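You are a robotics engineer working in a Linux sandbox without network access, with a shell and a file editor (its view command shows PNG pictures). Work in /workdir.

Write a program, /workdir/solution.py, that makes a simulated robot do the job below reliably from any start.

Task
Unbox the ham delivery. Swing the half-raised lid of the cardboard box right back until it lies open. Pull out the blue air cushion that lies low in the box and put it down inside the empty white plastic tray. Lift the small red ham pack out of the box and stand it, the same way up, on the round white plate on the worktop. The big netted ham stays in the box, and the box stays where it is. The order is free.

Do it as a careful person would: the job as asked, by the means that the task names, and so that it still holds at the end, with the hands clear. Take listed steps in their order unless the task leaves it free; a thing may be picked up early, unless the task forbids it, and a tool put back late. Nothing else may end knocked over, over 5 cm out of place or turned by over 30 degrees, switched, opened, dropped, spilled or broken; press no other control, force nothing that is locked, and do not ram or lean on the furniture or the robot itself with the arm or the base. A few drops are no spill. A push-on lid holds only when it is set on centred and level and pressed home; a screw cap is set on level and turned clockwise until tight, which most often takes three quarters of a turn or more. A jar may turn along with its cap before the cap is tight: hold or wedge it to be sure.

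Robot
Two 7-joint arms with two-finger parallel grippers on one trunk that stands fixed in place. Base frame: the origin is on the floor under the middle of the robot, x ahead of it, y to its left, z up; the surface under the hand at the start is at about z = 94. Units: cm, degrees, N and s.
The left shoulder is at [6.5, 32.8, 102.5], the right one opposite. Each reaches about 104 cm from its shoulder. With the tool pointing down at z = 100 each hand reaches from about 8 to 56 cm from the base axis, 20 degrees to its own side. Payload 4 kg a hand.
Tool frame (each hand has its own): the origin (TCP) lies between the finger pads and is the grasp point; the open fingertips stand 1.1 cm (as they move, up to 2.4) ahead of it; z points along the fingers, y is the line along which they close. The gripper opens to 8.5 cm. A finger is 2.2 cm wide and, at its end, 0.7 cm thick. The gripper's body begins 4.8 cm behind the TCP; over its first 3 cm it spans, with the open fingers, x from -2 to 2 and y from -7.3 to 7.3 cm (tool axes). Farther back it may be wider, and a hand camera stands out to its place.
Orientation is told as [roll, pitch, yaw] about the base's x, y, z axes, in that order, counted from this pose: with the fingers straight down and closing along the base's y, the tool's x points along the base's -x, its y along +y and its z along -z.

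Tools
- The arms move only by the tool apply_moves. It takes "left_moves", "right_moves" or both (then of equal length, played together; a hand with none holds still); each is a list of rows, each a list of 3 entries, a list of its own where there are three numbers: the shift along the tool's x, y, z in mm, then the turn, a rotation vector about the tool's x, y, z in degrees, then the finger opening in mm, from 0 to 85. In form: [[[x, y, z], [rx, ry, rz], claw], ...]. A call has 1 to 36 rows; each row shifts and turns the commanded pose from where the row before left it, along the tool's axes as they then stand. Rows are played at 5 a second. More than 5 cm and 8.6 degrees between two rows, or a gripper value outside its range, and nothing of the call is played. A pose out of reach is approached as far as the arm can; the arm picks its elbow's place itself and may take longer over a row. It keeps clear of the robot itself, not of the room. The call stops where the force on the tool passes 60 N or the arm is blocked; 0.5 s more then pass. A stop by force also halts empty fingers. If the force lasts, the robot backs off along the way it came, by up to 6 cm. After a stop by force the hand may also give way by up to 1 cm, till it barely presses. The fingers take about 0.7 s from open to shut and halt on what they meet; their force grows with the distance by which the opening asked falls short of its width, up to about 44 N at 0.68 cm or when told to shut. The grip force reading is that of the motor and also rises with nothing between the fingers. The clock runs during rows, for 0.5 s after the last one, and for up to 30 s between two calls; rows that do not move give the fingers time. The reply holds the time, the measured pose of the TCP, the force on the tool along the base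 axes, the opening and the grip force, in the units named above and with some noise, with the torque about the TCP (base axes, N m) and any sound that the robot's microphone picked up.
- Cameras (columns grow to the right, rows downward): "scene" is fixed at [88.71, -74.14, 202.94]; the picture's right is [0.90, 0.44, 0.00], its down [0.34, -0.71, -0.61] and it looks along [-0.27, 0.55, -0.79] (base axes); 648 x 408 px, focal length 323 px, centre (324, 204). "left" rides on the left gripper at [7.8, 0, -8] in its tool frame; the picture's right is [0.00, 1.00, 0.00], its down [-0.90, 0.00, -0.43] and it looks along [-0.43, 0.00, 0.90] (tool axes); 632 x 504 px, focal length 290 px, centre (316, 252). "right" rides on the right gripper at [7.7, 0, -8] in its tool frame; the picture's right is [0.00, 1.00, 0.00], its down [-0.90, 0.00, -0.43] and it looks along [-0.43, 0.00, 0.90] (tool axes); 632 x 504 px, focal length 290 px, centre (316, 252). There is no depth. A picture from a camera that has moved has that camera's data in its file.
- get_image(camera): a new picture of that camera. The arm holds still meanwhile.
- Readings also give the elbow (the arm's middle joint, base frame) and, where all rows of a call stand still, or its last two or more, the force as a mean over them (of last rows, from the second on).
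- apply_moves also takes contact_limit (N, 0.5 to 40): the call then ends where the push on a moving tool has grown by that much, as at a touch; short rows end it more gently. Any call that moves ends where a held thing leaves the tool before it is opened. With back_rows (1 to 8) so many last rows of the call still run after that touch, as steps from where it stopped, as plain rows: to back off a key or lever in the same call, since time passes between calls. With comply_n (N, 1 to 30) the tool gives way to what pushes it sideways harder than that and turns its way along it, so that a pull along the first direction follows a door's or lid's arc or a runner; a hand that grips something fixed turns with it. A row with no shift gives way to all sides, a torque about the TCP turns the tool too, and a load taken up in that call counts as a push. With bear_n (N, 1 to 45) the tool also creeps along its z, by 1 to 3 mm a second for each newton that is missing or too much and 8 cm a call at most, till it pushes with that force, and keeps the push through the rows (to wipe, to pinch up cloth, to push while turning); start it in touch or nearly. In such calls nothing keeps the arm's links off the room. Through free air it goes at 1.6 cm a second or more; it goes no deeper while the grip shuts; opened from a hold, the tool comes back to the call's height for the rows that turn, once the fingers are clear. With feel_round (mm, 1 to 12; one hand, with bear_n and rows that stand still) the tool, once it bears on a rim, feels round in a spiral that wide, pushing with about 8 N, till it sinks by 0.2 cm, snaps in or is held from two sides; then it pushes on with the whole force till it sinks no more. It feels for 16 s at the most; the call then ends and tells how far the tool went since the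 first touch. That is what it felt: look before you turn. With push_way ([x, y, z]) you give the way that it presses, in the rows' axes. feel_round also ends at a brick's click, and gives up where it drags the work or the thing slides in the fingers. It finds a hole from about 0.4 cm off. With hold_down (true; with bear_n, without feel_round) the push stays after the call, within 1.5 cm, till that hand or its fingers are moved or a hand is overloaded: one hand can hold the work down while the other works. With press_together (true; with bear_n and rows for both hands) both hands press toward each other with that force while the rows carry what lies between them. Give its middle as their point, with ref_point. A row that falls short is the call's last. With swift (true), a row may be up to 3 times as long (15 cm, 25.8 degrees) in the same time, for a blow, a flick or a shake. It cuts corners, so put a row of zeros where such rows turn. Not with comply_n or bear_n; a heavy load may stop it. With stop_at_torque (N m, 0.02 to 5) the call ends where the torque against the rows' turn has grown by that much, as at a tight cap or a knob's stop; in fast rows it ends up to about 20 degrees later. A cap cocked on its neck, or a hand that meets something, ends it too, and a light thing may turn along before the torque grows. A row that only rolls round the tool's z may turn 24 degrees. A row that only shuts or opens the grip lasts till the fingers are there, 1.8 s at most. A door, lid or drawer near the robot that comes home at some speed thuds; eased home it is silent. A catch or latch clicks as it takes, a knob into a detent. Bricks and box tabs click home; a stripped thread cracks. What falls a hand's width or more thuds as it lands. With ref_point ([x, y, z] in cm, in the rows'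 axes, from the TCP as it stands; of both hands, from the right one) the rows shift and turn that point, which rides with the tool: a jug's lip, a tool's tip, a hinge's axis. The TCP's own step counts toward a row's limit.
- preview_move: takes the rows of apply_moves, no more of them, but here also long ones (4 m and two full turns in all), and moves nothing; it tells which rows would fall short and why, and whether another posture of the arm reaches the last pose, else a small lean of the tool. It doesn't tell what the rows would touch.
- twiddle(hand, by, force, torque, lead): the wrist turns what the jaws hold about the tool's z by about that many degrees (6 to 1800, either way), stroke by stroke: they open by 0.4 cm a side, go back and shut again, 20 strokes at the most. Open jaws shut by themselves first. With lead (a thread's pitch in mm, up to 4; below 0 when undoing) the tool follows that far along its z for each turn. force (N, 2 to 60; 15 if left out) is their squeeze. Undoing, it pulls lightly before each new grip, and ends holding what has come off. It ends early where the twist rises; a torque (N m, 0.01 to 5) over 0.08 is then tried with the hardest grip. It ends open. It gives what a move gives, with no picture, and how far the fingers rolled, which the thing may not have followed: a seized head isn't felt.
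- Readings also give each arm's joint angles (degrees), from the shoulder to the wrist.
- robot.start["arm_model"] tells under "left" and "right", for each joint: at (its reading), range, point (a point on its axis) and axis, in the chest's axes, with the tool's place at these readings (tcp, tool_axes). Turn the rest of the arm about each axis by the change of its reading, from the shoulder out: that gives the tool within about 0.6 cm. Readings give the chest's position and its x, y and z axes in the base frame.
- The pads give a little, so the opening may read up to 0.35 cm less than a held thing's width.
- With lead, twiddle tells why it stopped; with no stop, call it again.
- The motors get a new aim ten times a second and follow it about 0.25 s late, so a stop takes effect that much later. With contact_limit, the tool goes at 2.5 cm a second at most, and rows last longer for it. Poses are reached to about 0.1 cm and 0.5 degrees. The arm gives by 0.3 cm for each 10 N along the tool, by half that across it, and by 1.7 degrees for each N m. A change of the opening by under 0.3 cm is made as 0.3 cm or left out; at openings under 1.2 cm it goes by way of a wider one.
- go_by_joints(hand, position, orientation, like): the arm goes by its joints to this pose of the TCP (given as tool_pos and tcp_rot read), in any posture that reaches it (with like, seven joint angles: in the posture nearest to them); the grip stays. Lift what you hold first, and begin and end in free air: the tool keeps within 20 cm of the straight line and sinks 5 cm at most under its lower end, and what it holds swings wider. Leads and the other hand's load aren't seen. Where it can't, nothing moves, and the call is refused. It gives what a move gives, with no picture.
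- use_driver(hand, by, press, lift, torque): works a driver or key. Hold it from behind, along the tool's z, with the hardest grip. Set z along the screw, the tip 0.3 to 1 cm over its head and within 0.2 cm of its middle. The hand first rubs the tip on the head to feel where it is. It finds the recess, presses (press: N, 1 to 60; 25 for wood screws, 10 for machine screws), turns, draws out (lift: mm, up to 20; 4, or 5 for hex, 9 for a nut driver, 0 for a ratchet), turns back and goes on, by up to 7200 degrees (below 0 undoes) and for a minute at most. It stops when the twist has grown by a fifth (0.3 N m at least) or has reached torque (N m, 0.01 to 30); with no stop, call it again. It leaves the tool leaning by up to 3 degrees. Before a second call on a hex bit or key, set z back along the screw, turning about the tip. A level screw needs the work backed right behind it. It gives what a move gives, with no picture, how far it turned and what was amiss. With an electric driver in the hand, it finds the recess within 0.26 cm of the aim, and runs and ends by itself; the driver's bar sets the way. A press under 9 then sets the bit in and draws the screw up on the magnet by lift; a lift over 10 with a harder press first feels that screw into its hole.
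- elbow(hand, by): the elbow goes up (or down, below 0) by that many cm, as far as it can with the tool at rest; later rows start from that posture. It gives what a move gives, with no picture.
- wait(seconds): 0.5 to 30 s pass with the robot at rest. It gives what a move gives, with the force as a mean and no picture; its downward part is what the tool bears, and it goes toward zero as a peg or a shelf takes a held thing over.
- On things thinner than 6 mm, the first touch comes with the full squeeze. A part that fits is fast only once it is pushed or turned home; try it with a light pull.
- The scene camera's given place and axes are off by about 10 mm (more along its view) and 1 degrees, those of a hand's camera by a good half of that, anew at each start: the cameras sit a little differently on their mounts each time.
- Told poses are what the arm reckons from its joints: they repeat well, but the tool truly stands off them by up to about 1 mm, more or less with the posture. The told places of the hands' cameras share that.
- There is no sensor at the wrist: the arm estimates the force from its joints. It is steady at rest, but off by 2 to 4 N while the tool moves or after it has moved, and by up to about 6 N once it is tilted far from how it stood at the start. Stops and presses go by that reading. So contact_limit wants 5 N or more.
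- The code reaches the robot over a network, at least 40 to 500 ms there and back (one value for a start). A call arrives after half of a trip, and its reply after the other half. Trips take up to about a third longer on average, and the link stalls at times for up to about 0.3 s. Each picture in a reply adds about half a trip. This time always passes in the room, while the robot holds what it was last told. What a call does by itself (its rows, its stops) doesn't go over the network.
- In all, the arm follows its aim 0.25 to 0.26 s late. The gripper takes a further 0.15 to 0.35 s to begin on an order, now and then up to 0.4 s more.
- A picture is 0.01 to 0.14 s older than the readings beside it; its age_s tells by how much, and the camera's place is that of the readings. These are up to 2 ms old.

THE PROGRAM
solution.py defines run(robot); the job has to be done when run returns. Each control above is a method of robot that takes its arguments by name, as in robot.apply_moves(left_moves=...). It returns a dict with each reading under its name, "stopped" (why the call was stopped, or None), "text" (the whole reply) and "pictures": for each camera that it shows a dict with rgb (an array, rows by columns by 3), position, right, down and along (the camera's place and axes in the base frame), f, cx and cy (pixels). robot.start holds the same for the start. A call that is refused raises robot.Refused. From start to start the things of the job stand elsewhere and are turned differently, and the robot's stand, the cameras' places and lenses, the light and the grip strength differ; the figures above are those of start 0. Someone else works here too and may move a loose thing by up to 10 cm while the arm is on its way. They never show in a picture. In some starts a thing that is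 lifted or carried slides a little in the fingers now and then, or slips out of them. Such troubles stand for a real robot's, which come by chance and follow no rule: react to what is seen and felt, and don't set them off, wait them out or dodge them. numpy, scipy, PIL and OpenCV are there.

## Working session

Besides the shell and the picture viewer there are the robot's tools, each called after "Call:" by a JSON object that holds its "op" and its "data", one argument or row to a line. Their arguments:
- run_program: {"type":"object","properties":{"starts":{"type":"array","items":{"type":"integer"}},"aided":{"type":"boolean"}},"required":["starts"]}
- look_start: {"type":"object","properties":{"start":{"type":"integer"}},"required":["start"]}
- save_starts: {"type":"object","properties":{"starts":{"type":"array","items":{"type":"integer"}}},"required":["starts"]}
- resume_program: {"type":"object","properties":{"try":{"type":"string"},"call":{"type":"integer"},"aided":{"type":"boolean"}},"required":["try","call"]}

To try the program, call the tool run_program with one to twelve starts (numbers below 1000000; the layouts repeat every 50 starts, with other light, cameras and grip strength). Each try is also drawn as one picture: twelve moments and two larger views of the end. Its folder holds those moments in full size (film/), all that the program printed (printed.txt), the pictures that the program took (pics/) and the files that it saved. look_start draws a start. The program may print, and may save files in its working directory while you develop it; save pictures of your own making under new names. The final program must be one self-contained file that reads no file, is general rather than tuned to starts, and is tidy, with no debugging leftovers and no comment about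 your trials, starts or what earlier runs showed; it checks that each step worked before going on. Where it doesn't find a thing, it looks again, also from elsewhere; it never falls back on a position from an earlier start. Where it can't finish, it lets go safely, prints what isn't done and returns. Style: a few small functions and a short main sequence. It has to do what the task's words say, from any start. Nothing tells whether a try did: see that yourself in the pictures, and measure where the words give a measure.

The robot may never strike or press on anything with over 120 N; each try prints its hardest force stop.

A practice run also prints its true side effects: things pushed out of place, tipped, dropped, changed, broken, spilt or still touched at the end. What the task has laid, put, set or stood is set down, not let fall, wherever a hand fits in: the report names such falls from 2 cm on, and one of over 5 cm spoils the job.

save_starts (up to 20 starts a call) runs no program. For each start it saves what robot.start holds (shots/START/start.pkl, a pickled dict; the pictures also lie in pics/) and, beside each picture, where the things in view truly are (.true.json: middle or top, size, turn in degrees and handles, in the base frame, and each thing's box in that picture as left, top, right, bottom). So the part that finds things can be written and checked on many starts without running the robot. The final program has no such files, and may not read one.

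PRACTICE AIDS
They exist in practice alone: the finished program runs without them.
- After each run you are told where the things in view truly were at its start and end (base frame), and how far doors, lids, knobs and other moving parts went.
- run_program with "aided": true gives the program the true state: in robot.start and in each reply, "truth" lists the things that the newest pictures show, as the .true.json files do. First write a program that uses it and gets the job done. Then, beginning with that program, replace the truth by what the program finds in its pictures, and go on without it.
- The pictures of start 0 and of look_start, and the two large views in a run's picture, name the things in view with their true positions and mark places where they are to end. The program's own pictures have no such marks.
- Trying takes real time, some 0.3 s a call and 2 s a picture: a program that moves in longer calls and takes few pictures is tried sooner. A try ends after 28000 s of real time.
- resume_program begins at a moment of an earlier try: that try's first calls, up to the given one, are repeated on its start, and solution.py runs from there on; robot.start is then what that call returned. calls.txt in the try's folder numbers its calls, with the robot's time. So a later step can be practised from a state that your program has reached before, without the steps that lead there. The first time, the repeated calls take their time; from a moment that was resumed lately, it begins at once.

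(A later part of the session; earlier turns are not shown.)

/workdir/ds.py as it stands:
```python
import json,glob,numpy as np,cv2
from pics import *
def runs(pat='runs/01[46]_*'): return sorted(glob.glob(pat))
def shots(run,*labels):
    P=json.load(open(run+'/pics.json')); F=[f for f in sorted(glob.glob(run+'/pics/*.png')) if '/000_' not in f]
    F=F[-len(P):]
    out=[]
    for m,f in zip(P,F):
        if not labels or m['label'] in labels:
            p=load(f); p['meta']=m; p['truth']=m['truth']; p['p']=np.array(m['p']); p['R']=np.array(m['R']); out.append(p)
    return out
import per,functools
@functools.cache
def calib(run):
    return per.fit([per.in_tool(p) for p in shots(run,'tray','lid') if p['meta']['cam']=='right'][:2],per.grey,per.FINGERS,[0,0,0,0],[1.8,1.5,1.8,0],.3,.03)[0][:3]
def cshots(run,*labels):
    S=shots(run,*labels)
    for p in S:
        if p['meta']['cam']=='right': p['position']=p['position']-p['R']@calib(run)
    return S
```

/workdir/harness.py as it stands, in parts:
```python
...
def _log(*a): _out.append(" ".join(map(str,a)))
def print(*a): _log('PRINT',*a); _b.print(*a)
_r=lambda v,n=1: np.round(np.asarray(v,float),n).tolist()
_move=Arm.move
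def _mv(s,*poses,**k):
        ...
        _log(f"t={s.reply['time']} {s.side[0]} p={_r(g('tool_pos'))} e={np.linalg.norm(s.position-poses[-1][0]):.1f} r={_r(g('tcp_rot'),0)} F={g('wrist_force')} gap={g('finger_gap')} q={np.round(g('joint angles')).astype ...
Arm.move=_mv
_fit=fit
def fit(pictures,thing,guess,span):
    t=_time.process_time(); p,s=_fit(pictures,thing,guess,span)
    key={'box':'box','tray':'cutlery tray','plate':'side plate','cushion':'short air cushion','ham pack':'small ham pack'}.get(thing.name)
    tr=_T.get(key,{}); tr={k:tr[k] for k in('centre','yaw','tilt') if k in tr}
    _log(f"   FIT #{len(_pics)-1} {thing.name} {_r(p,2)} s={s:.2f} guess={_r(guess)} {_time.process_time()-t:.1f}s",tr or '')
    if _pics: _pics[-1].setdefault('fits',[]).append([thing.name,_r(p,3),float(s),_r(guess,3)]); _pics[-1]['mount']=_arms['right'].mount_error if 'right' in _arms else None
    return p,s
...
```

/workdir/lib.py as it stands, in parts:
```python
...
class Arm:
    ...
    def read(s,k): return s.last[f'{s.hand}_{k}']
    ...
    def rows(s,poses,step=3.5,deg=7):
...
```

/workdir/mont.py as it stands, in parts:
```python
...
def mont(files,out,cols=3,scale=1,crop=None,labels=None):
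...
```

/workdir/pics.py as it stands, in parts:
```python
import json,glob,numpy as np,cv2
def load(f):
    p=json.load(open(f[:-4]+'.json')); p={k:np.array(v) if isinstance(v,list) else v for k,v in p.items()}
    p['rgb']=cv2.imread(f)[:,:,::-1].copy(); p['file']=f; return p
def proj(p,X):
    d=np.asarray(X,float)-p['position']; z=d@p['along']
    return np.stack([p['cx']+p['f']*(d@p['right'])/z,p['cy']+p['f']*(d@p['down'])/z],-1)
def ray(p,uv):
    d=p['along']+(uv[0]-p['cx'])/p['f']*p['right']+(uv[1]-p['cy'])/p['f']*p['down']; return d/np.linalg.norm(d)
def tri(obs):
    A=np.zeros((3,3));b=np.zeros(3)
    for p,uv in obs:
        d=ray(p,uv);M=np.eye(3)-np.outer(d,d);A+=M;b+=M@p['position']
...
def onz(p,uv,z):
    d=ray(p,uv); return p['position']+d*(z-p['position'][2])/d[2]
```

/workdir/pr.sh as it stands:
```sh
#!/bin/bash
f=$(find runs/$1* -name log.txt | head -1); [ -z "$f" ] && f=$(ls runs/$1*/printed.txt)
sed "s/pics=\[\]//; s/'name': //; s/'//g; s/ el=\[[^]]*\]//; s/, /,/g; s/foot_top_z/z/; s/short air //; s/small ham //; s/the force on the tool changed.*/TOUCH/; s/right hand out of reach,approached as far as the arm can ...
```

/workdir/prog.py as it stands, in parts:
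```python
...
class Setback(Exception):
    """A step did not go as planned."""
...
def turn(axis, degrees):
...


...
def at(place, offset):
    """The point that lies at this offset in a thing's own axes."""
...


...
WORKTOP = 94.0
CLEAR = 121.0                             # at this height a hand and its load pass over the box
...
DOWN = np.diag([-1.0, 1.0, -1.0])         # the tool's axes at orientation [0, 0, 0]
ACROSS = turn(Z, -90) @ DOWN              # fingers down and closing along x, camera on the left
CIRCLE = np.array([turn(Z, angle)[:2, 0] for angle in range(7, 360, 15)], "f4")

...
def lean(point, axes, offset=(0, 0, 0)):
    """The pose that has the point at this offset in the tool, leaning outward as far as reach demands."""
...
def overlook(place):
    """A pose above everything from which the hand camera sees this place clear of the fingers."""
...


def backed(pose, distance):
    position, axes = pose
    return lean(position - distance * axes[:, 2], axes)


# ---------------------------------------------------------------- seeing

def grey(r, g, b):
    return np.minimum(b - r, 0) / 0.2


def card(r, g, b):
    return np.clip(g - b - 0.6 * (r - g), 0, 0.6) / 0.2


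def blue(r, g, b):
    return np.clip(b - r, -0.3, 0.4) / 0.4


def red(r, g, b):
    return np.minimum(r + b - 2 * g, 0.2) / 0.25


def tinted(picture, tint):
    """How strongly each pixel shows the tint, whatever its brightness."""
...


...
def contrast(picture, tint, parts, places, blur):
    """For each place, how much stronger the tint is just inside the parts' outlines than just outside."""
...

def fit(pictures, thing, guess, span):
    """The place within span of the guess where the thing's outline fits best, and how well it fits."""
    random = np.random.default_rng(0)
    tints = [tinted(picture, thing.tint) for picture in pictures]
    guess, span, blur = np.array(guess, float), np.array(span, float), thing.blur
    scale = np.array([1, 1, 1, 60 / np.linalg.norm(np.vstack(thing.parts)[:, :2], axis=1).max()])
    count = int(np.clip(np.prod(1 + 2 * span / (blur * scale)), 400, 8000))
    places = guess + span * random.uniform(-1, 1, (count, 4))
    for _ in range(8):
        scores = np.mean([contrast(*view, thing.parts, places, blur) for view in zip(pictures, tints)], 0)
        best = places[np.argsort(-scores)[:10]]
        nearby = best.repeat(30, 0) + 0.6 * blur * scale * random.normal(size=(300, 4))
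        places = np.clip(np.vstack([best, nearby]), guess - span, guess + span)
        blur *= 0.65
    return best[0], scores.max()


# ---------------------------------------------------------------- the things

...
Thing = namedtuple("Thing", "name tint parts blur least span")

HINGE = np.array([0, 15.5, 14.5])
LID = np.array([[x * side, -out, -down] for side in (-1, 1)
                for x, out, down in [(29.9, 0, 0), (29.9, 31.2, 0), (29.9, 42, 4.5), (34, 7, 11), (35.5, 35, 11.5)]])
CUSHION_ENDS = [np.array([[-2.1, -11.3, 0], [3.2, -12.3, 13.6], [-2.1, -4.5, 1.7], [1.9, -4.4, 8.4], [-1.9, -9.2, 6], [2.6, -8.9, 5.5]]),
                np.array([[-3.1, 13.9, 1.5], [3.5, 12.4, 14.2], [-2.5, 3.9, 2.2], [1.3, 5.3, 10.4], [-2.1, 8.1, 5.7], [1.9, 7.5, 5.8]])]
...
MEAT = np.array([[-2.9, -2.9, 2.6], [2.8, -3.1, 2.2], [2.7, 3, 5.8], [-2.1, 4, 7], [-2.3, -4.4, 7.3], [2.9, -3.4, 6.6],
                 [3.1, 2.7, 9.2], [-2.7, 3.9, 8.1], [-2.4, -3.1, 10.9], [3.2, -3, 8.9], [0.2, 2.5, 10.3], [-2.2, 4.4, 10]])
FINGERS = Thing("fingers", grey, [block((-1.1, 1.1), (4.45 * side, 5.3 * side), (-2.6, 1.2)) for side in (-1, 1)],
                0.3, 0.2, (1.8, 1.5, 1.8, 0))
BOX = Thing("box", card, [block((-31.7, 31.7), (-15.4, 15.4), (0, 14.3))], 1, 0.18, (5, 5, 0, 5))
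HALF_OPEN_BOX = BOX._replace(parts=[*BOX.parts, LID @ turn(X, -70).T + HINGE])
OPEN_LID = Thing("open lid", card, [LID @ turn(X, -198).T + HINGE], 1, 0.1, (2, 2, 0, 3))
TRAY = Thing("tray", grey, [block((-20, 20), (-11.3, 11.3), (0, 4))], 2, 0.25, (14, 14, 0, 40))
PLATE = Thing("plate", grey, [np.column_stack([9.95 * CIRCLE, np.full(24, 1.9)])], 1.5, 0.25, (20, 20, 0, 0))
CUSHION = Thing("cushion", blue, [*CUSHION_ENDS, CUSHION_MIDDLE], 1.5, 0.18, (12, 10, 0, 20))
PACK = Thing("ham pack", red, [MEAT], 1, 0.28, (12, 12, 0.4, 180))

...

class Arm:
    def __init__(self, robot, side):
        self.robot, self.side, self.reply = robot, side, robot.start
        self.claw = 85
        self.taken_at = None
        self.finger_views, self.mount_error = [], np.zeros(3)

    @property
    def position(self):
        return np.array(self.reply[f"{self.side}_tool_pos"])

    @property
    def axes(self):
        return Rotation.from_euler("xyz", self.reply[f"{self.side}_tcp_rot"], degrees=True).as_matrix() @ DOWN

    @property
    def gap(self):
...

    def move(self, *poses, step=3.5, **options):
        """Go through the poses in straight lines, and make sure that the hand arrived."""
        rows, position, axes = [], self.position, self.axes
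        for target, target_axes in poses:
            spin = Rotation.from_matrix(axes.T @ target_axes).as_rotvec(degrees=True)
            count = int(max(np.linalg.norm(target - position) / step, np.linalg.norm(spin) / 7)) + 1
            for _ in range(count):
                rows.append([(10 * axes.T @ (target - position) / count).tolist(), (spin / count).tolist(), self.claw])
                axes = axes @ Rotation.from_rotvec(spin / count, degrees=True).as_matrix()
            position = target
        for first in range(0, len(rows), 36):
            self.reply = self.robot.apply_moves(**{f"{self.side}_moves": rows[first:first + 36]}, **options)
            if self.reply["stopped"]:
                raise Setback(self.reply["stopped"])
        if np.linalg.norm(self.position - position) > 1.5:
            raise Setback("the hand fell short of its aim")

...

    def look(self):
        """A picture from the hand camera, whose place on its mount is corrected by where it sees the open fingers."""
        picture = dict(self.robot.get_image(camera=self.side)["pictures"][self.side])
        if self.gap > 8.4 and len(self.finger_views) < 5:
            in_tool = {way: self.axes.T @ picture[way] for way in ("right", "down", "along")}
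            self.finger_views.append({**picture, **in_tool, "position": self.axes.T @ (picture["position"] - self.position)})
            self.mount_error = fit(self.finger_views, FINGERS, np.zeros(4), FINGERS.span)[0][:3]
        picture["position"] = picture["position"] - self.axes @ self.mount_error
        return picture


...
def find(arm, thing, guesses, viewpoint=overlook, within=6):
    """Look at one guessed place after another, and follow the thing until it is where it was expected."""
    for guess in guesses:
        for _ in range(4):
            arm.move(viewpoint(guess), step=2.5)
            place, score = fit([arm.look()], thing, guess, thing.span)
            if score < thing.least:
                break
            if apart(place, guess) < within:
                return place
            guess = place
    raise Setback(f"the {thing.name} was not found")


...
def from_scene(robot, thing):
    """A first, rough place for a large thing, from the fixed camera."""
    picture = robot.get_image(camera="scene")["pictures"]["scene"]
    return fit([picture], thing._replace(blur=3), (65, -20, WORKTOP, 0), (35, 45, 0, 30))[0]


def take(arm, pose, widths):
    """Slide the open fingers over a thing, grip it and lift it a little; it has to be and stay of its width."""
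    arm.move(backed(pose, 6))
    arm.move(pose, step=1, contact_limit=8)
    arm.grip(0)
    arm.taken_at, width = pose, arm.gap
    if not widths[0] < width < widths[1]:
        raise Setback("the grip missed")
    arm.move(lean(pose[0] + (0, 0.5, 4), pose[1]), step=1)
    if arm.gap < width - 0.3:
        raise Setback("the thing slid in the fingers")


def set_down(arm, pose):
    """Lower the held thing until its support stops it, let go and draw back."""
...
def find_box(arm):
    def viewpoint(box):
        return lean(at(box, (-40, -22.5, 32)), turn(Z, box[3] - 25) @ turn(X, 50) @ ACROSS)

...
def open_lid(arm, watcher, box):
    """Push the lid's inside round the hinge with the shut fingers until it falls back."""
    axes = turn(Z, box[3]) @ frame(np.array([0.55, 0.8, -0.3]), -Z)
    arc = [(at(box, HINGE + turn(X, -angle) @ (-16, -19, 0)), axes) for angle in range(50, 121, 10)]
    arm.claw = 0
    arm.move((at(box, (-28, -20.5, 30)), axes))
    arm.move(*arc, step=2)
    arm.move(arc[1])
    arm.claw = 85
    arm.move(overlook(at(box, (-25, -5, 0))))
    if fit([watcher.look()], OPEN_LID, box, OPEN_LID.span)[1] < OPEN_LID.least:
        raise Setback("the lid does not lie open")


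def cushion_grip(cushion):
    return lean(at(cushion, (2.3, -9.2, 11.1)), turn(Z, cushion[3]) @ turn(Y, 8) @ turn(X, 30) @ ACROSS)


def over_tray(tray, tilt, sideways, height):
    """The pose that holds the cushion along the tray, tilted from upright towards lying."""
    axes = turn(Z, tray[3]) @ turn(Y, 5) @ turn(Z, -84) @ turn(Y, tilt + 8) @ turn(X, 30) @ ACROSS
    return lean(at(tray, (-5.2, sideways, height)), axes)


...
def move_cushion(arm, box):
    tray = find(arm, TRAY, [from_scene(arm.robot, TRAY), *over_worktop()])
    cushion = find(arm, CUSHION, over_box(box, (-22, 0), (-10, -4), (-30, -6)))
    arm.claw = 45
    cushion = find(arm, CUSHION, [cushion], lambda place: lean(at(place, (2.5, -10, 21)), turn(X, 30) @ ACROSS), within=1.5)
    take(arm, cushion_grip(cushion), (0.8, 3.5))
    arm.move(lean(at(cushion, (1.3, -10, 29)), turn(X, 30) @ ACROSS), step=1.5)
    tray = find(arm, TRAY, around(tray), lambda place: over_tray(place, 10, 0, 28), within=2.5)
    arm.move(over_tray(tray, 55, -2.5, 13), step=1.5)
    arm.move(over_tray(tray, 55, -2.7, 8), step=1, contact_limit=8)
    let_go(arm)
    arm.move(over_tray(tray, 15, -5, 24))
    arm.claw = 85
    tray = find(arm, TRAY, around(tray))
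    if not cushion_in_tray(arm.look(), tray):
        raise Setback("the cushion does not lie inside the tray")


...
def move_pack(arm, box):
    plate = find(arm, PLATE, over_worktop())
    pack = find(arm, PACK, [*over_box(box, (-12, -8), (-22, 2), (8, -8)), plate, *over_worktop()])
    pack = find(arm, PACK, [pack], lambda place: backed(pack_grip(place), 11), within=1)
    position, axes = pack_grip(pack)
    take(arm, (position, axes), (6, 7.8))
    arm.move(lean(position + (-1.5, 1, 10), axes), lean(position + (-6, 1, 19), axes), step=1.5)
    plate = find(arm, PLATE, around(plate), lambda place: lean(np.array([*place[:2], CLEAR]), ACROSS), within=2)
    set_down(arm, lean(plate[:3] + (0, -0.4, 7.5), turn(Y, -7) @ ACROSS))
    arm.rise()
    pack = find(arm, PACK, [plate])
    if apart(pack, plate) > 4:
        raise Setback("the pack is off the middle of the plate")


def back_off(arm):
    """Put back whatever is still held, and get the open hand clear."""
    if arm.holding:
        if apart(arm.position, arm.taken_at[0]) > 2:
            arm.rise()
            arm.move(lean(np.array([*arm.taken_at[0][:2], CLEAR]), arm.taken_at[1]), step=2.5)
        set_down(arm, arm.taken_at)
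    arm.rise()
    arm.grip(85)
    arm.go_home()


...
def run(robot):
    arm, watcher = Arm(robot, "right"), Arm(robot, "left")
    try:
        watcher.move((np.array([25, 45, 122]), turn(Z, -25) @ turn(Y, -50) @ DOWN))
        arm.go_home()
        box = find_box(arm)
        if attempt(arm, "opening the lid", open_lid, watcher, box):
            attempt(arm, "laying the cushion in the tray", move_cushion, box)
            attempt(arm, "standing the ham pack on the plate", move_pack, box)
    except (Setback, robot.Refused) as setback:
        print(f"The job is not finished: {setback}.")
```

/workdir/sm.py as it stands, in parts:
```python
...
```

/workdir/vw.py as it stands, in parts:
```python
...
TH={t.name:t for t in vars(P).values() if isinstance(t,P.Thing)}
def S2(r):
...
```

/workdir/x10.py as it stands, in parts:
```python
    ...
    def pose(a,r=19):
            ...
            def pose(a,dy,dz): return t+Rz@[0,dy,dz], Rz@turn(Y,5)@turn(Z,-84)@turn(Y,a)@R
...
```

View /workdir/tmp/m.png

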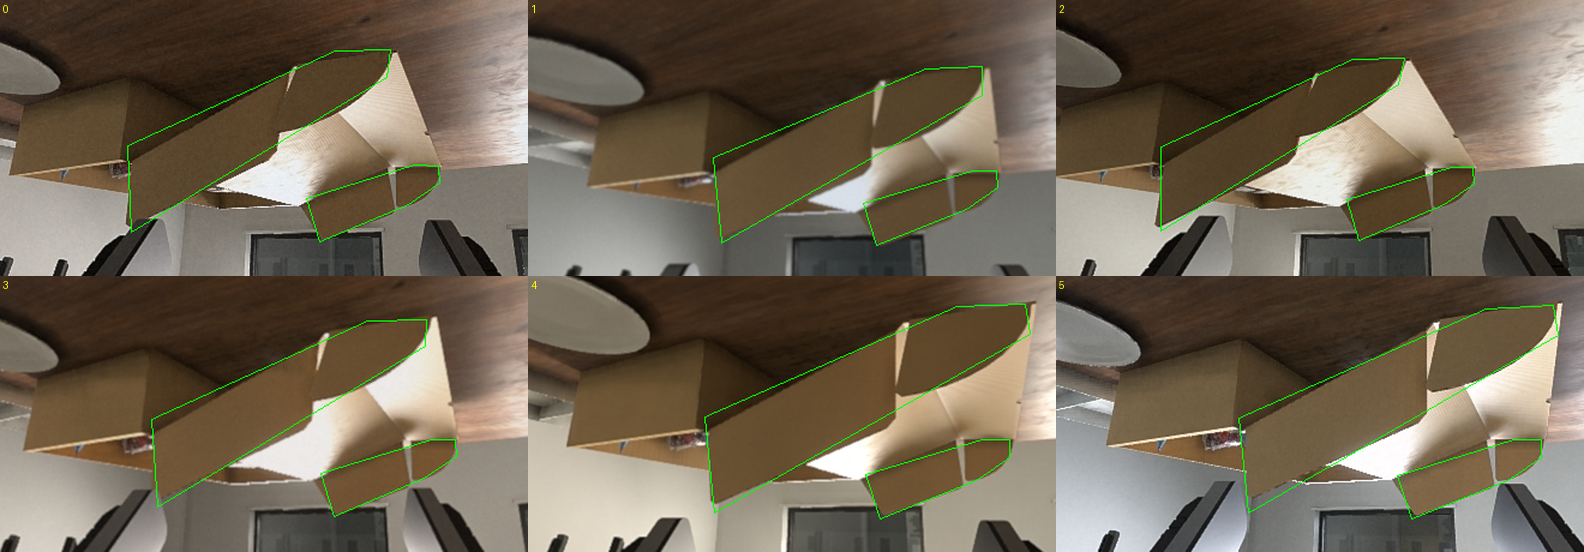

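```bash
cd /workdir && cp prog.py tmp/prog_v1.py && python - <<'EOF'
s=open('prog.py').read()
def sub(a,b):
    global s
    assert s.count(a)==1,(s.count(a),a); s=s.replace(a,b)
def cut(a,b,new):
    global s
    i=s.index(a); j=s.index(b,i); s=s[:i]+new+s[j:]
cut('def backed(','# ---------------------------------------------------------------- seeing','''def backed(pose, distance):
    position, axes = pose
    return position - distance * axes[:, 2], axes


def spin(axes, other):
    return Rotation.from_matrix(axes.T @ other).as_rotvec(degrees=True)


def stepped(poses, step):
    """The straight path through the poses, in steps that fit into one row."""
    path = [poses[0]]
    for (start, axes), (end, end_axes) in zip(poses, poses[1:]):
        whole = spin(axes, end_axes)
        count = int(max(np.linalg.norm(end - start) / step, np.linalg.norm(whole) / 7)) + 1
        path += [(start + share * (end - start), axes @ Rotation.from_rotvec(share * whole, degrees=True).as_matrix())
                 for share in np.arange(1, count + 1) / count]
    return path


''')
sub("return np.minimum(r + b - 2 * g, 0.2) / 0.25","return np.clip(r + b - 2 * g, -0.2, 0.2) / 0.25")
cut('def fit(','# ---------------------------------------------------------------- the things','''def fit(pictures, thing, guess):
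    """The place near the guess where the thing's outline fits best, and how well it fits there."""
    random = np.random.default_rng(0)
    views = [(picture, tinted(picture, thing.tint)) for picture in pictures]
    low, high = np.subtract(guess, thing.span), np.add(guess, thing.span)
    step = thing.blur * np.array([1, 1, 1, 60 / np.linalg.norm(np.vstack(thing.parts)[:, :2], axis=1).max()])
    groups = random.uniform(low, high, (int(np.clip(np.prod(1 + (high - low) / step), 400, 15000)), 1, 4))
    for stage, keep in enumerate((64, 32, 16, 8, 4, 2, 1, 1)):
        fineness = 0.65 ** stage
        scores = np.mean([contrast(*view, thing.parts, groups.reshape(-1, 4), thing.blur * fineness) for view in views], 0)
        scores = scores.reshape(groups.shape[:2])
        order = np.argsort(-scores.max(1))[:keep]
        best = groups[order, scores.argmax(1)[order]]
        groups = np.clip(best[:, None] + 0.6 * fineness * step * random.normal(size=(keep, 768 // keep, 4)), low, high)
        groups[:, 0] = best
    return best[0], scores.max()


''')
cut('HINGE = ','CUSHION_ENDS','''HINGE = np.array([0, 15.5, 14.5])
FLAPS = [np.array([[32.4, -2.8, 1], [32.2, -36.8, -2.2], [31.3, -42.4, -4.9], [33.3, -40.9, -8.9], [34.4, -30.9, -11.2],
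                   [33.1, -2.4, -12.5]]) * (side, 1, 1) for side in (-1, 1)]
''')
cut('HALF_OPEN_BOX = ','TRAY = Thing(','''HALF_OPEN_BOX = BOX._replace(parts=[*BOX.parts, np.vstack(FLAPS) @ turn(X, -70).T + HINGE])
OPEN_LID = Thing("open lid", card, [flap @ turn(X, -198).T + HINGE for flap in FLAPS], 1, 0.17, (3, 3, 1, 4))
''')
cut('    def move(self','    def look(self','''    def play(self, rows, **options):
        for first in range(0, len(rows), 36):
            self.reply = self.robot.apply_moves(**{f"{self.side}_moves": rows[first:first + 36]}, **options)
            if self.reply["stopped"]:
                raise Setback(self.reply["stopped"])

    def move(self, *poses, step=3.5, **options):
        """Go through the poses in straight lines, leaning where reach demands it, and make sure of arriving."""
        here = self.position, self.axes
        path = stepped([here, *(lean(*pose) for pose in stepped([here, *poses], step)[1:])], step)
        self.play([[(10 * axes.T @ (end - start)).tolist(), spin(axes, end_axes).tolist(), self.claw]
                   for (start, axes), (end, end_axes) in zip(path, path[1:])], **options)
        if np.linalg.norm(self.position - path[-1][0]) > 1.5:
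            raise Setback("the hand fell short of its aim")

    def go_home(self):
        self.reply = self.robot.go_by_joints(hand=self.side, **HOMES[self.side])
        if self.reply["stopped"]:
            raise Setback(self.reply["stopped"])

    def grip(self, opening):
        self.claw = opening
        self.play([[[0, 0, 0], [0, 0, 0], opening]] * 4)

    def rise(self):
        if self.position[2] < CLEAR - 2:
            self.move((np.array([*self.position[:2], CLEAR]), self.axes), step=1.5)

''')
sub('''class Arm:
''','''# The right arm does the work, elbow high; the left one stays beside the box and watches the lid.
HOMES = {"right": dict(position=[34, -45, 124], orientation=[0, 0, -90], like=[-20, 0, 0, 85, 0, 90, 70]),
         "left": dict(position=[25, 45, 122], orientation=[0, -50, -25])}


class Arm:
''')
sub('''        watcher.move((np.array([25, 45, 122]), turn(Z, -25) @ turn(Y, -50) @ DOWN))
''','''        watcher.go_home()
''')
sub("fit(self.finger_views, FINGERS, np.zeros(4), FINGERS.span)","fit(self.finger_views, FINGERS, np.zeros(4))")
sub("fit([arm.look()], thing, guess, thing.span)","fit([arm.look()], thing, guess)")
sub("fit([picture], thing._replace(blur=3), (65, -20, WORKTOP, 0), (35, 45, 0, 30))[0]","fit([picture], thing._replace(blur=3, span=(35, 45, 0, 30)), (65, -20, WORKTOP, 0))[0]")
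sub("fit([watcher.look()], OPEN_LID, box, OPEN_LID.span)","fit([watcher.look()], OPEN_LID, box)")
sub("lambda place: lean(np.array([*place[:2], CLEAR]), ACROSS), within=2)","lambda place: (np.array([place[0], place[1] - 9, CLEAR]), ACROSS), within=3)")
sub("arm.move(lean(pose[0] + (0, 0.5, 4), pose[1]), step=1)","arm.move((pose[0] + (0, 0.5, 4), pose[1]), step=1)")
sub("return lean(at(box, (-40, -22.5, 32)), turn(Z, box[3] - 25) @ turn(X, 50) @ ACROSS)","return at(box, (-40, -22.5, 32)), turn(Z, box[3] - 25) @ turn(X, 50) @ ACROSS")
sub("return lean(at(cushion, (2.3, -9.2, 11.1)), turn(Z, cushion[3]) @ turn(Y, 8) @ turn(X, 30) @ ACROSS)","return at(cushion, (2.3, -9.2, 11.1)), turn(Z, cushion[3]) @ turn(Y, 8) @ turn(X, 30) @ ACROSS")
sub("return lean(at(tray, (-5.2, sideways, height)), axes)","return at(tray, (-5.2, sideways, height)), axes")
sub("lambda place: lean(at(place, (2.5, -10, 21)), turn(X, 30) @ ACROSS)","lambda place: (at(place, (2.5, -10, 21)), turn(X, 30) @ ACROSS)")
sub("arm.move(lean(at(cushion, (1.3, -10, 29)), turn(X, 30) @ ACROSS), step=1.5)","arm.move((at(cushion, (1.3, -10, 29)), turn(X, 30) @ ACROSS), step=1.5)")
sub("arm.move(lean(position + (-1.5, 1, 10), axes), lean(position + (-6, 1, 19), axes), step=1.5)","arm.move((position + (-1.5, 1, 10), axes), (position + (-6, 1, 19), axes), step=1.5)")
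sub("set_down(arm, lean(plate[:3] + (0, -0.4, 7.5), turn(Y, -7) @ ACROSS))","set_down(arm, (plate[:3] + (0, -0.8, 7.5), turn(Y, -7) @ ACROSS))")
sub("arm.move(lean(np.array([*arm.taken_at[0][:2], CLEAR]), arm.taken_at[1]), step=2.5)","arm.move((np.array([*arm.taken_at[0][:2], CLEAR]), arm.taken_at[1]), step=2.5)")
sub("over_tray(tray, 55, -2.5, 13)","over_tray(tray, 55, -2.8, 13)")
sub("over_tray(tray, 55, -2.7, 8)","over_tray(tray, 55, -3, 8)")
open('prog.py','w').write(s)
h=open('harness.py').read()
h=h.replace("def fit(pictures,thing,guess,span):","def fit(pictures,thing,guess):").replace("_fit(pictures,thing,guess,span)","_fit(pictures,thing,guess)")
h=h.replace('''    _log(f"   FIT''','''    if thing.name!='fingers': _log(f"   FIT''')
h=h.replace("Arm.move=_mv","""Arm.move=_mv
_grip=Arm.grip
def _gr(s,o): _grip(s,o); _log(f"t={s.reply['time']} grip {o} gap={s.gap} F={s.reply[s.side+'_wrist_force']}")
Arm.grip=_gr
_home=Arm.go_home
def _hm(s): _arms[s.side]=s; _home(s); _log(f"t={s.reply['time']} home {s.side} q={_r(s.reply[s.side+'_joint angles'],0)}")
Arm.go_home=_hm""")
open('harness.py','w').write(h)
EOF
cat > ev.py <<'EOF'
"""re-fit everything logged with the present prog.py"""
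from vw import *; import time,collections
from multiprocessing import Pool
key={'tray':'cutlery tray','plate':'side plate','cushion':'short air cushion','ham pack':'small ham pack'}
def one(r):
    o=[]
    for i,p in enumerate(S2(r)):
        for n,pl,s,g in p['meta'].get('fits',[]):
            if n=='fingers' or n not in TH or (len(sys.argv)>2 and n!=sys.argv[2]): continue
            t=TH[n]
            if p['meta']['cam']=='scene': t=(P.HALF_OPEN_BOX if n=='box' else t)._replace(blur=3,span=(35,45,0,30)); 
            if n=='box' and p['meta']['cam']!='scene': t=P.BOX
            t0=time.process_time(); q,s2=P.fit([p],t,g); t0=time.process_time()-t0
            tr=p['truth'].get(key.get(n)); c=tr['centre'][:2] if tr else [round((q[0]-81.8)/5)*5+81.8,round((q[1]+3.7)/5)*5-3.7]
            ye=abs((q[3]-(tr['yaw']-90 if n=='ham pack' else 0)+180)%360-180) if n in('ham pack','box','cushion') else 0
            o.append((n+('@scene' if p['meta']['cam']=='scene' else '')+(' held' if p['meta']['gap'] and p['meta']['gap']<8 else ''),r[5:],i,float(s2),float(np.linalg.norm(q[:2]-c)),float(ye),t0))
    return o
if __name__=='__main__':
    O=sum(Pool(4).map(one,sorted(sum([glob.glob('runs/'+a+'*') for a in sys.argv[1].split(',')],[]))),[])
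    for n in sorted({o[0] for o in O}):
        A=[o for o in O if o[0]==n]; good=[o for o in A if o[4]<(6 if 'scene' in n else 3)]; bad=[o for o in A if o not in good]
        print(n,len(good),'score',np.percentile([o[3] for o in good],[0,10,50]).round(2),'err',np.percentile([o[4] for o in good],[50,100]).round(2),'yaw',round(max(o[5] for o in good),1),'t',round(max(o[6] for o in A),1),'BAD',[(o[1],o[2],round(o[3],2),round(o[4])) for o in bad])
EOF
nproc; python ev.py 018,019,020
```

```text
2
box 21 score [0.22 0.26 0.33] err [1.03 1.99] yaw 2.3 t 0.1 BAD []
box@scene 19 score [0.17 0.2  0.23] err [1.65 3.03] yaw 2.8 t 0.6 BAD []
cushion 18 score [0.39 0.4  0.45] err [0.23 0.54] yaw 1.4 t 0.3 BAD []
cushion held 18 score [0.45 0.46 0.49] err [0.18 0.47] yaw 0.8 t 0.3 BAD []
ham pack 59 score [0.29 0.35 0.41] err [0.22 0.75] yaw 4.4 t 0.5 BAD [('020_start60', 18, 0.16, 36), ('020_start60', 19, 0.22, 32), ('020_start60', 20, 0.16, 15), ('020_start60', 21, 0.19, 61)]
open lid 11 score [0.27 0.27 0.3 ] err [0.87 1.66] yaw 0.0 t 0.2 BAD []
plate 30 score [0.4  0.43 0.45] err [0.57 1.06] yaw 0.0 t 0.1 BAD []
plate held 25 score [0.31 0.35 0.41] err [0.62 1.29] yaw 0.0 t 0.1 BAD []
tray 35 score [0.46 0.55 0.69] err [0.46 1.1 ] yaw 0.0 t 0.2 BAD []
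tray held 18 score [0.37 0.39 0.44] err [0.59 1.33] yaw 0.0 t 0.2 BAD []
tray@scene 22 score [0.65 0.77 0.88] err [1.83 4.26] yaw 0.0 t 0.3 BAD []
```

```bash
cd /workdir && cat > ed.py <<'EOF'
s=open('prog.py').read()
def sub(a,b):
    global s
    assert s.count(a)==1,(s.count(a),a); s=s.replace(a,b)
def cut(a,b,new):
    global s
    i=s.index(a); j=s.index(b,i) if b else len(s); s=s[:i]+new+s[j:]
def save():
    open('prog.py','w').write(s); open('solution.py','w').write(s+open('harness.py').read()); import solution
EOF
python - <<'EOF'
from ed import *
cut('# The right arm does the work','class Arm:','')
cut('    def play(self','    def rise(self','''    def follow(self, path, **options):
        """Play the path as rows, and make sure that the hand got to its end."""
        rows = [[(10 * axes.T @ (end - start)).tolist(), spin(axes, end_axes).tolist(), self.claw]
                for (start, axes), (end, end_axes) in zip(path, path[1:])]
        for first in range(0, len(rows), 36):
            self.note(self.robot.apply_moves(**{f"{self.side}_moves": rows[first:first + 36]}, **options))
        if np.linalg.norm(self.position - path[-1][0]) > 1.5:
            raise Setback("the hand fell short of its aim")

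    def move(self, *poses, step=3.5, **options):
        """Go through the poses in straight lines, leaning where reach demands it."""
        here, *way = stepped([(self.position, self.axes), *poses], step)
        self.follow(stepped([here, *(lean(*pose) for pose in way)], step), **options)

    def go_home(self):
        """Take up the posture, elbow high, from which the right arm reaches all of the work."""
        self.note(self.robot.go_by_joints(hand=self.side, position=[34, -45, 124], orientation=[0, 0, -90],
                                          like=[-20, 0, 0, 85, 0, 90, 70]))

    def grip(self, opening):
        self.claw = opening
        self.follow([(self.position, self.axes)] * 5)

''')
cut('        self.robot, self.side, self.reply = robot, side, robot.start','    @property\n    def holding','''        self.robot, self.side = robot, side
        self.claw, self.taken_at = 85, None
        self.finger_views, self.mount_error = [], np.zeros(3)
        self.note(robot.start)

    def note(self, reply):
        self.position = np.array(reply[f"{self.side}_tool_pos"])
        self.axes = Rotation.from_euler("xyz", reply[f"{self.side}_tcp_rot"], degrees=True).as_matrix() @ DOWN
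        self.gap = reply[f"{self.side}_finger_gap"]
        if reply.get("stopped"):
            raise Setback(reply["stopped"])

''')
sub('''        watcher.go_home()
''','''        watcher.follow(stepped([(watcher.position, watcher.axes), LOOKOUT], 3.5))
''')
sub('''CIRCLE = ''','''LOOKOUT = np.array([25, 45, 122]), turn(Z, -25) @ turn(Y, -50) @ DOWN    # the left hand watches the lid from here
CIRCLE = ''')
sub('red, [MEAT], 1, 0.28','red, [MEAT], 1, 0.25')
h=open('harness.py').read()
h=h.replace("_move=Arm.move","""_note=Arm.note
def _nt(s,r): s.reply=r; _arms[s.side]=s; _note(s,r)
Arm.note=_nt
_move=Arm.move""")
open('harness.py','w').write(h)
save()
EOF
```

```text
(no output)
```

Call:
{"op": "run_program", "data": {
  "starts": [58,6],
  "aided": true
}}

```text
start 58: the program ran to its end; ended at 118 s after 55 calls; force stops 0; side effects: none; picture: runs/021_start58/film.png
truly, at the start (base frame, cm): box lid middle [86.8, -8.4, 123.2], turned to 70.6 degrees (shut 0.0, open 197.0); small ham pack middle [76.8, -28.6, 100.0], turned 90.0 degrees; side plate middle [43.5, -20.0, 95.0], turned 90.0 degrees; short air cushion middle [60.0, -18.5, 100.1]; cutlery tray middle [56.3, -55.0, 96.0], turned -160.0 degrees; far side flap middle [54.8, -13.7, 120.8], turned to 19.5 degrees (shut 0.0, open 80.0); far tuck tab middle [53.8, -20.8, 139.3], turned to 24.0 degrees (shut 0.0, open 80.0)
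truly, at the end (base frame, cm): box lid middle [86.8, 11.6, 103.6], turned to 198.3 degrees (shut 0.0, open 197.0); small ham pack middle [43.9, -20.3, 100.2], turned 90.0 degrees; side plate middle [43.5, -20.0, 95.0], turned 90.0 degrees; short air cushion middle [59.6, -51.7, 97.5]; cutlery tray middle [56.3, -55.0, 96.0], turned -160.0 degrees; far tuck tab middle [53.8, 31.8, 103.7], turned to 24.0 degrees (shut 0.0, open 80.0); far side flap middle [54.8, 13.0, 109.3], turned to 19.5 degrees (shut 0.0, open 80.0)
truly, parts that move: box lid turns from 0 (shut) to 197 (open) degrees: 70.6 at the start, 70.6 to 198.3 on the way, 198.3 at the end; far side flap turns from 0 (shut) to 80 (open) degrees: 19.5 at the start, 19.5 to 19.5 on the way, 19.5 at the end; far tuck tab turns from 0 (shut) to 80 (open) degrees: 24 at the start, 24 to 24 on the way, 24 at the end; front flap turns from 90 (shut) to 21 (open) degrees: 22 at the start, 22 to 22 on the way, 22 at the end

start 6: the program ran to its end; ended at 123 s after 55 calls; force stops 0; side effects: none; picture: runs/021_start6/film.png
truly, at the start (base frame, cm): box lid middle [81.8, -8.4, 123.2], turned to 70.6 degrees (shut 0.0, open 197.0); small ham pack middle [71.8, -28.6, 100.0], turned 90.0 degrees; side plate middle [38.5, -20.0, 95.0], turned 90.0 degrees; short air cushion middle [55.0, -18.5, 100.1]; cutlery tray middle [58.1, -49.9, 96.0], turned -5.0 degrees; far side flap middle [49.8, -13.7, 120.8], turned to 19.5 degrees (shut 0.0, open 80.0); far tuck tab middle [48.8, -20.8, 139.3], turned to 24.0 degrees (shut 0.0, open 80.0)
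truly, at the end (base frame, cm): box lid middle [81.8, 11.6, 103.6], turned to 198.3 degrees (shut 0.0, open 197.0); small ham pack middle [38.7, -20.1, 100.2], turned 90.0 degrees; side plate middle [38.5, -20.0, 95.0], turned 90.0 degrees; short air cushion middle [62.8, -48.1, 97.3]; cutlery tray middle [58.1, -49.9, 96.0], turned -5.0 degrees; far tuck tab middle [48.8, 31.8, 103.7], turned to 24.0 degrees (shut 0.0, open 80.0); far side flap middle [49.8, 13.0, 109.3], turned to 19.5 degrees (shut 0.0, open 80.0)
truly, parts that move: box lid turns from 0 (shut) to 197 (open) degrees: 70.6 at the start, 70.6 to 198.3 on the way, 198.3 at the end; far side flap turns from 0 (shut) to 80 (open) degrees: 19.5 at the start, 19.5 to 19.5 on the way, 19.5 at the end; far tuck tab turns from 0 (shut) to 80 (open) degrees: 24 at the start, 24 to 24 on the way, 24 at the end; front flap turns from 90 (shut) to 21 (open) degrees: 22 at the start, 22 to 22 on the way, 22 at the end
```

```bash
cd /workdir && python sm.py 021; tail -22 runs/021_start6/log.txt | sed 's/ q=\[[^]]*\]//;s/guess=\[[^]]*\]//' | cut -c1-130; echo; ./pr.sh 014_start6 170 | tail -16 | sed 's/ q=\[[^]]*\]//'; tail -22 runs/014_start6/calls.txt | cut -c1-120
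```

```text
021_start6 bo.31 op.28 tr.77/.6 cu.44/.3 cu.47/.2 tr.40/.6 tr.78/.6 pl.48/.3 pl.46/.5 ha.47/.4 ha.41/.2 pl.50/.3 ha.39/.2
021_start58 bo.34 op.25 tr.59/.4 cu.42/.2 cu.48/.1 tr.43/.5 tr.63/.5 pl.48/.5 pl.46/.6 ha.45/.3 ha.40/.3 pl.48/.5 ha.34/.1
   FIT #11 plate [38.55, -19.54, 94.0, 0.0] s=0.46  0.1s {'centre': [38.5, -20.0, 95.0], 'yaw': 90.0, 'tilt': 0}
t=88.2 r p=[62.7, -32.4, 124.1] e=0.1 r=[12.0, 10.0, -88.0] F=[-0.3, 0.3, -0.6] gap=8.51 
   FIT #12 ham pack [71.36, -28.64, 94.77, 0.48] s=0.47  0.3s {'centre': [71.8, -28.6, 100.0], 'yaw': 90.0, 'tilt': 0}
t=90.7 r p=[69.9, -29.0, 112.5] e=0.1 r=[7.0, 0.0, -90.0] F=[0.1, 0.5, -0.6] gap=8.51 
   FIT #13 ham pack [71.59, -28.52, 94.64, -1.48] s=0.41  0.4s {'centre': [71.8, -28.6, 100.0], 'yaw': 90.0, 'tilt': 0}
t=92.4 r p=[70.7, -29.0, 107.5] e=0.1 r=[7.0, -0.0, -92.0] F=[0.7, -0.3, 0.2] gap=8.51 
t=95.5 r p=[71.4, -29.0, 101.6] e=0.0 r=[7.0, 0.0, -91.0] F=[0.0, 0.3, 1.5] gap=8.51 
t=97.5 grip 0 gap=6.96 F=[0.8, -0.1, 1.0]
t=99.8 r p=[71.5, -28.4, 105.6] e=0.1 r=[7.0, 0.0, -91.0] F=[-0.3, -0.8, -4.0] gap=6.96 
t=102.8 r p=[65.5, -27.9, 120.4] e=0.1 r=[10.0, 0.0, -92.0] F=[-0.2, 1.0, -4.2] gap=6.96 
t=105.7 r p=[38.5, -28.5, 120.9] e=0.1 r=[0.0, 0.0, -90.0] F=[0.2, -0.3, -2.7] gap=6.96 
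   FIT #14 plate [38.65, -19.72, 94.0, 0.0] s=0.50  0.1s {'centre': [38.5, -20.0, 95.0], 'yaw': 90.0, 'tilt': 0}
t=108.9 r p=[38.6, -20.5, 107.4] e=0.1 r=[7.0, -0.0, -90.0] F=[0.3, -0.2, -3.4] gap=6.96 
   SETBACK stopped in row 16 (right hand): the force on the tool changed by as much as was asked; the commanded pose now lies on t
t=112.8 r p=[38.7, -20.5, 101.9] e=2.4 r=[7.0, 0.0, -90.0] F=[-0.5, 0.1, -2.9] gap=6.96 !! stopped in row 16 (right hand): the for
   SETBACK stopped in row 2 (right hand): the force on the tool changed by as much as was asked; the commanded pose now lies on th
t=114.0 r p=[38.6, -20.5, 101.9] e=2.4 r=[7.0, 0.0, -90.0] F=[-0.3, 0.3, -2.6] gap=6.96 !! stopped in row 2 (right hand): the forc
t=116.6 grip 85 gap=8.51 F=[-0.2, 0.5, 0.2]
t=118.5 r p=[37.9, -20.5, 107.8] e=0.1 r=[7.0, 0.0, -90.0] F=[-1.0, -0.1, -1.2] gap=8.51 
t=120.9 r p=[37.9, -20.5, 121.0] e=0.1 r=[7.0, 0.0, -90.0] F=[-0.9, -0.8, -0.3] gap=8.51 
t=122.2 r p=[38.6, -23.8, 124.7] e=0.1 r=[0.0, 10.0, -90.0] F=[-0.6, 1.4, -0.4] gap=8.51 
   FIT #15 ham pack [38.51, -20.07, 94.4, -0.13] s=0.39  0.5s {'centre': [38.7, -20.1, 100.2], 'yaw': 90.0, 'tilt': 0}

    plate True {side plate,centre: [38.5,-20.0,95.0],yaw: 90.0,tilt: 0}
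t=82.9 r p=[65.83,-32.34,119.49] err=0.07 r=[10.9,25.2,-85.2] F=[-0.4,0.4,-0.9] gap=8.51/0.2 
    pack1 True {pack,centre: [71.8,-28.6,100.0],yaw: 90.0,tilt: 0}
t=84.9 r p=[70.33,-28.93,112.17] err=0.09 r=[7.2,0.0,-90.1] F=[0.1,0.9,0.1] gap=8.51/0.0 
    pack2 True {pack,centre: [71.8,-28.6,100.0],yaw: 90.0,tilt: 0}
t=86.9 r p=[70.84,-28.93,108.23] err=0.08 r=[7.0,-0.1,-90.2] F=[-0.4,-1.1,-0.2] gap=8.51/0.0 
    pack3 True {pack,centre: [71.8,-28.6,100.0],yaw: 90.0,tilt: 0}
t=90.7 r p=[71.62,-29.13,101.31] err=0.13 r=[6.9,-0.1,-89.7] F=[0.1,-0.1,-0.1] gap=8.51/0.0 
t=92.7 r p=[71.61,-29.03,101.43] err=None r=[7.1,-0.1,-89.8] F=[0.5,-0.4,1.8] gap=6.96/22.6 
    pack gripped True {pack,centre: [71.7,-28.6,100.0],yaw: 90.0,tilt: 0}
t=94.2 r p=[71.4,-28.49,104.15] err=0.16 r=[7.0,0.0,-89.7] F=[1.1,0.4,-5.3] gap=6.96/21.8 
t=96.0 r p=[70.21,-28.04,111.01] err=9.02 r=[7.0,0.2,-90.2] F=[-0.7,-0.5,-0.2] gap=0.0/16.9 stopped in row 5 (right hand): the held thing left t
    slip True {pack,centre: [69.5,-22.4,97.9],yaw: 169.0,tilt: 92}
t=97.9 r p=[63.48,-26.06,117.36] err=0.04 r=[1.4,25.1,-89.6] F=[0.6,2.1,-0.2] gap=8.51/0.0 
    pack1 True {pack,centre: [69.5,-22.4,97.9],yaw: 169.0,tilt: 92}
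TIPPED
30 65.5 s get_image
31 67.5 s apply_moves
32 69.5 s apply_moves
33 72.2 s apply_moves
34 76.0 s apply_moves
35 76.3 s get_image
36 79.4 s apply_moves
37 79.6 s get_image
38 82.9 s apply_moves
39 83.1 s get_image
40 84.9 s apply_moves
41 85.0 s get_image
42 86.9 s apply_moves
43 87.1 s get_image
44 90.7 s apply_moves
45 92.7 s apply_moves
46 92.9 s get_image
47 94.2 s apply_moves
48 96.0 s apply_moves
49 96.2 s get_image
50 97.9 s apply_moves
51 98.1 s get_image
```

```bash
cd /workdir && ls runs/015_start6/pics runs/017_start15/pics | grep png | tr '\n' ' '; python - <<'EOF'
from ds import *; from mont import mont
F=[p['file'] for p in shots('runs/014_start6')[-2:]]+sorted(glob.glob('runs/015_start6/pics/*right.png'))[-4:]
mont(F,'tmp/m.png',3,.9)
print(shots('runs/014_start6')[-1]['truth']['small ham pack'], [ (k,v) for k,v in shots('runs/014_start6')[-1]['truth'].items() if 'ham' in k and 'pack' not in k])
EOF
```

```text
060_right.png 062_right.png 065_right.png 067_right.png 075_right.png 076_right.png 079_right.png 081_right.png 084_right.png 086_right.png 088_right.png 090_right.png 093_right.png 095_right.png 098_right.png 100_right.png 103_right.png 105_right.png 107_right.png 110_right.png {'name': 'small ham pack', 'centre': [69.5, -22.4, 97.9], 'size': [8.8, 7.3, 11.2], 'yaw': 169.0, 'tilt': 92, 'foot_top_z': [92.3, 103.4]} [('netted ham', {'name': 'netted ham', 'centre': [80.9, -14.9, 100.6], 'size': [18.8, 46.8, 12.6], 'yaw': 90.0, 'tilt': 0, 'foot_top_z': [94.3, 106.9]})]
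```

View /workdir/tmp/m.png

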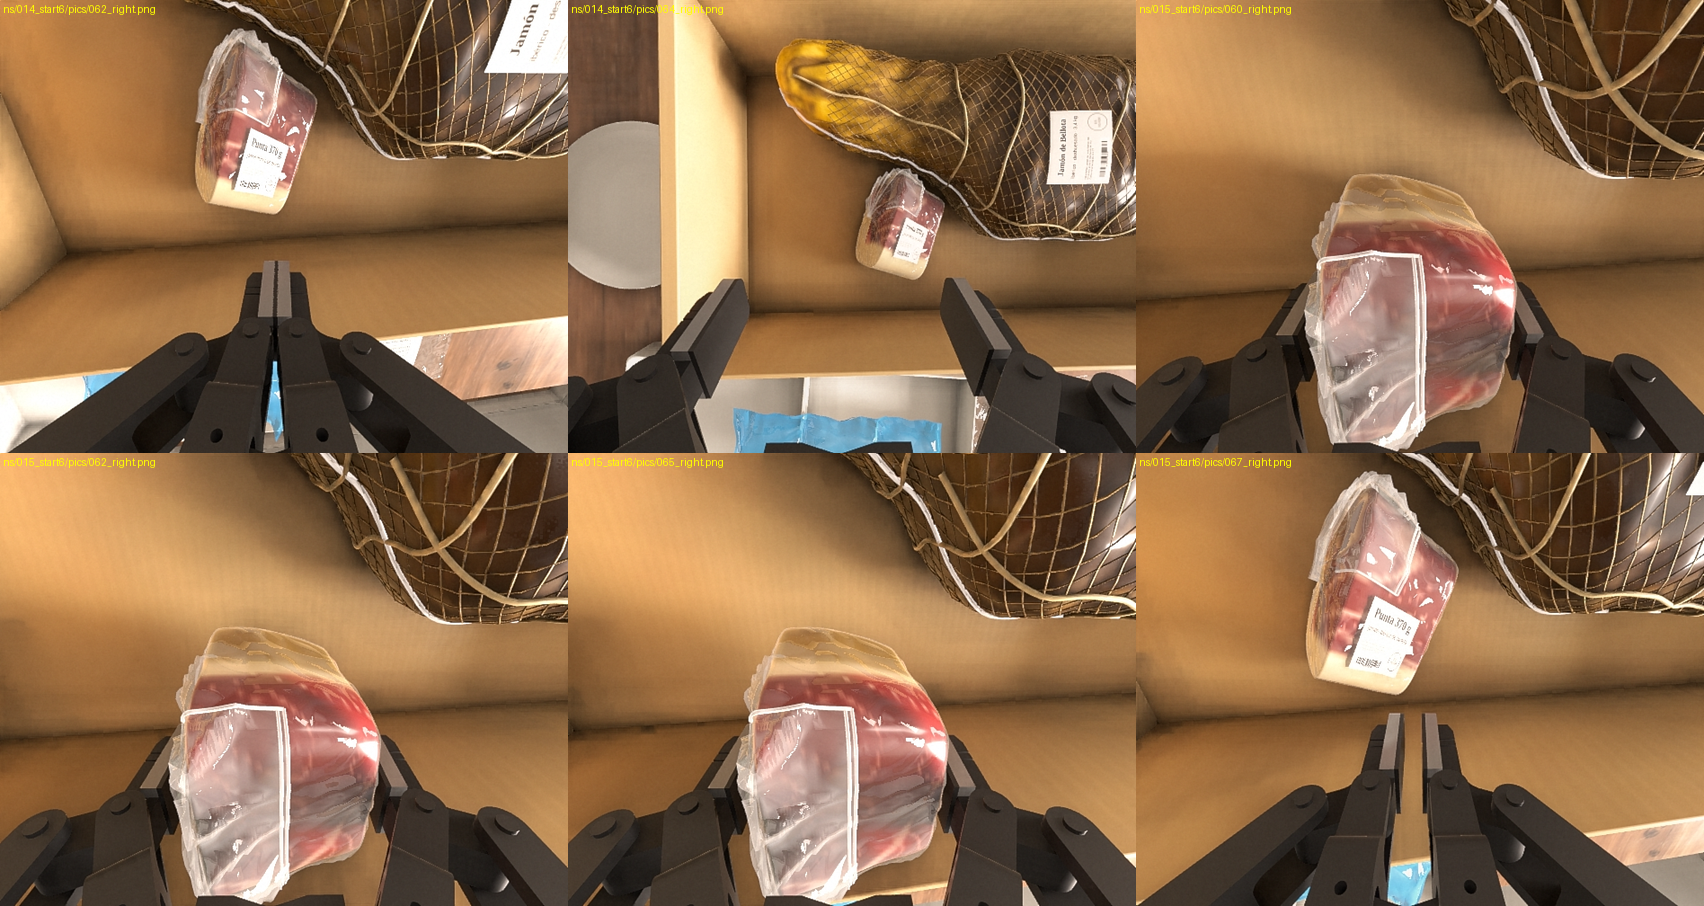

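```bash
cd /workdir && cat > p1.py <<'EOF'
def _probe(robot):
    arm=Arm(robot,'right')
    def tr(lab):
        arm.look(); _pics[-1]['label']=lab; _pics[-1]['mount']=arm.mount_error; t=_T['small ham pack']; _log('   ',lab,t['centre'],t['yaw'],t['tilt']); return np.array(t['centre']),t['yaw']
    def views(c,name):
        arm.move(overlook(c)); tr(name+' top')
        for k,Q in enumerate((turn(Y,-30)@turn(X,10)@ACROSS,turn(X,40)@ACROSS,turn(Y,-20)@turn(X,-15)@ACROSS)):
            arm.move(lean(np.array([*c[:2],99]),Q,(-0.7,0,22))); tr(name+' side%d'%k)
    arm.move(overlook(np.array([58,-50]))); arm.look()
    arm.move(overlook(np.array([38,-20]))); arm.look()
    arm.move(overlook(np.array([70,-27]))); c,yaw=tr('box first')
    views(c,'box')
    yaw=yaw-180
    R=turn(Z,yaw)@turn(X,12)@ACROSS; g=c+[0,0,1.0]
    arm.move(backed((g,R),14)); tr('box hover')
    take(arm,(g,R),(5,8)); tr('held')
    arm.move((g+(-1.5,0,10),R),(g+(-6,0,21),R),step=1.5); tr('held')
    pl=np.array([38.5,-20,94.])
    R=turn(X,12)@ACROSS
    arm.move((pl+(0,0,27),R))
    set_down(arm,(pl+(0,0,5.3),R)); arm.rise(); c,yaw=tr('laid')
    views(c,'plate')
    yaw=(yaw+90)%180-90
    R=turn(Z,yaw)@turn(X,-25)@ACROSS; g=c+[0,.5,1.0]
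    arm.move(backed((g,R),14)); tr('plate hover')
    take(arm,(g,R),(5,8)); tr('held')
    arm.move((g+(0,0,10),R)); R=turn(X,65)@ACROSS
    arm.move((pl+(0,-1,16),R)); tr('turned')
    set_down(arm,(pl+(0,-1,6.7),R)); tr('stood'); arm.move((pl+(0,-10,27),turn(X,30)@ACROSS))
    c,yaw=tr('stood'); views(c,'up')
EOF
cat prog.py harness.py p1.py > solution.py
```

```text
(no output)
```

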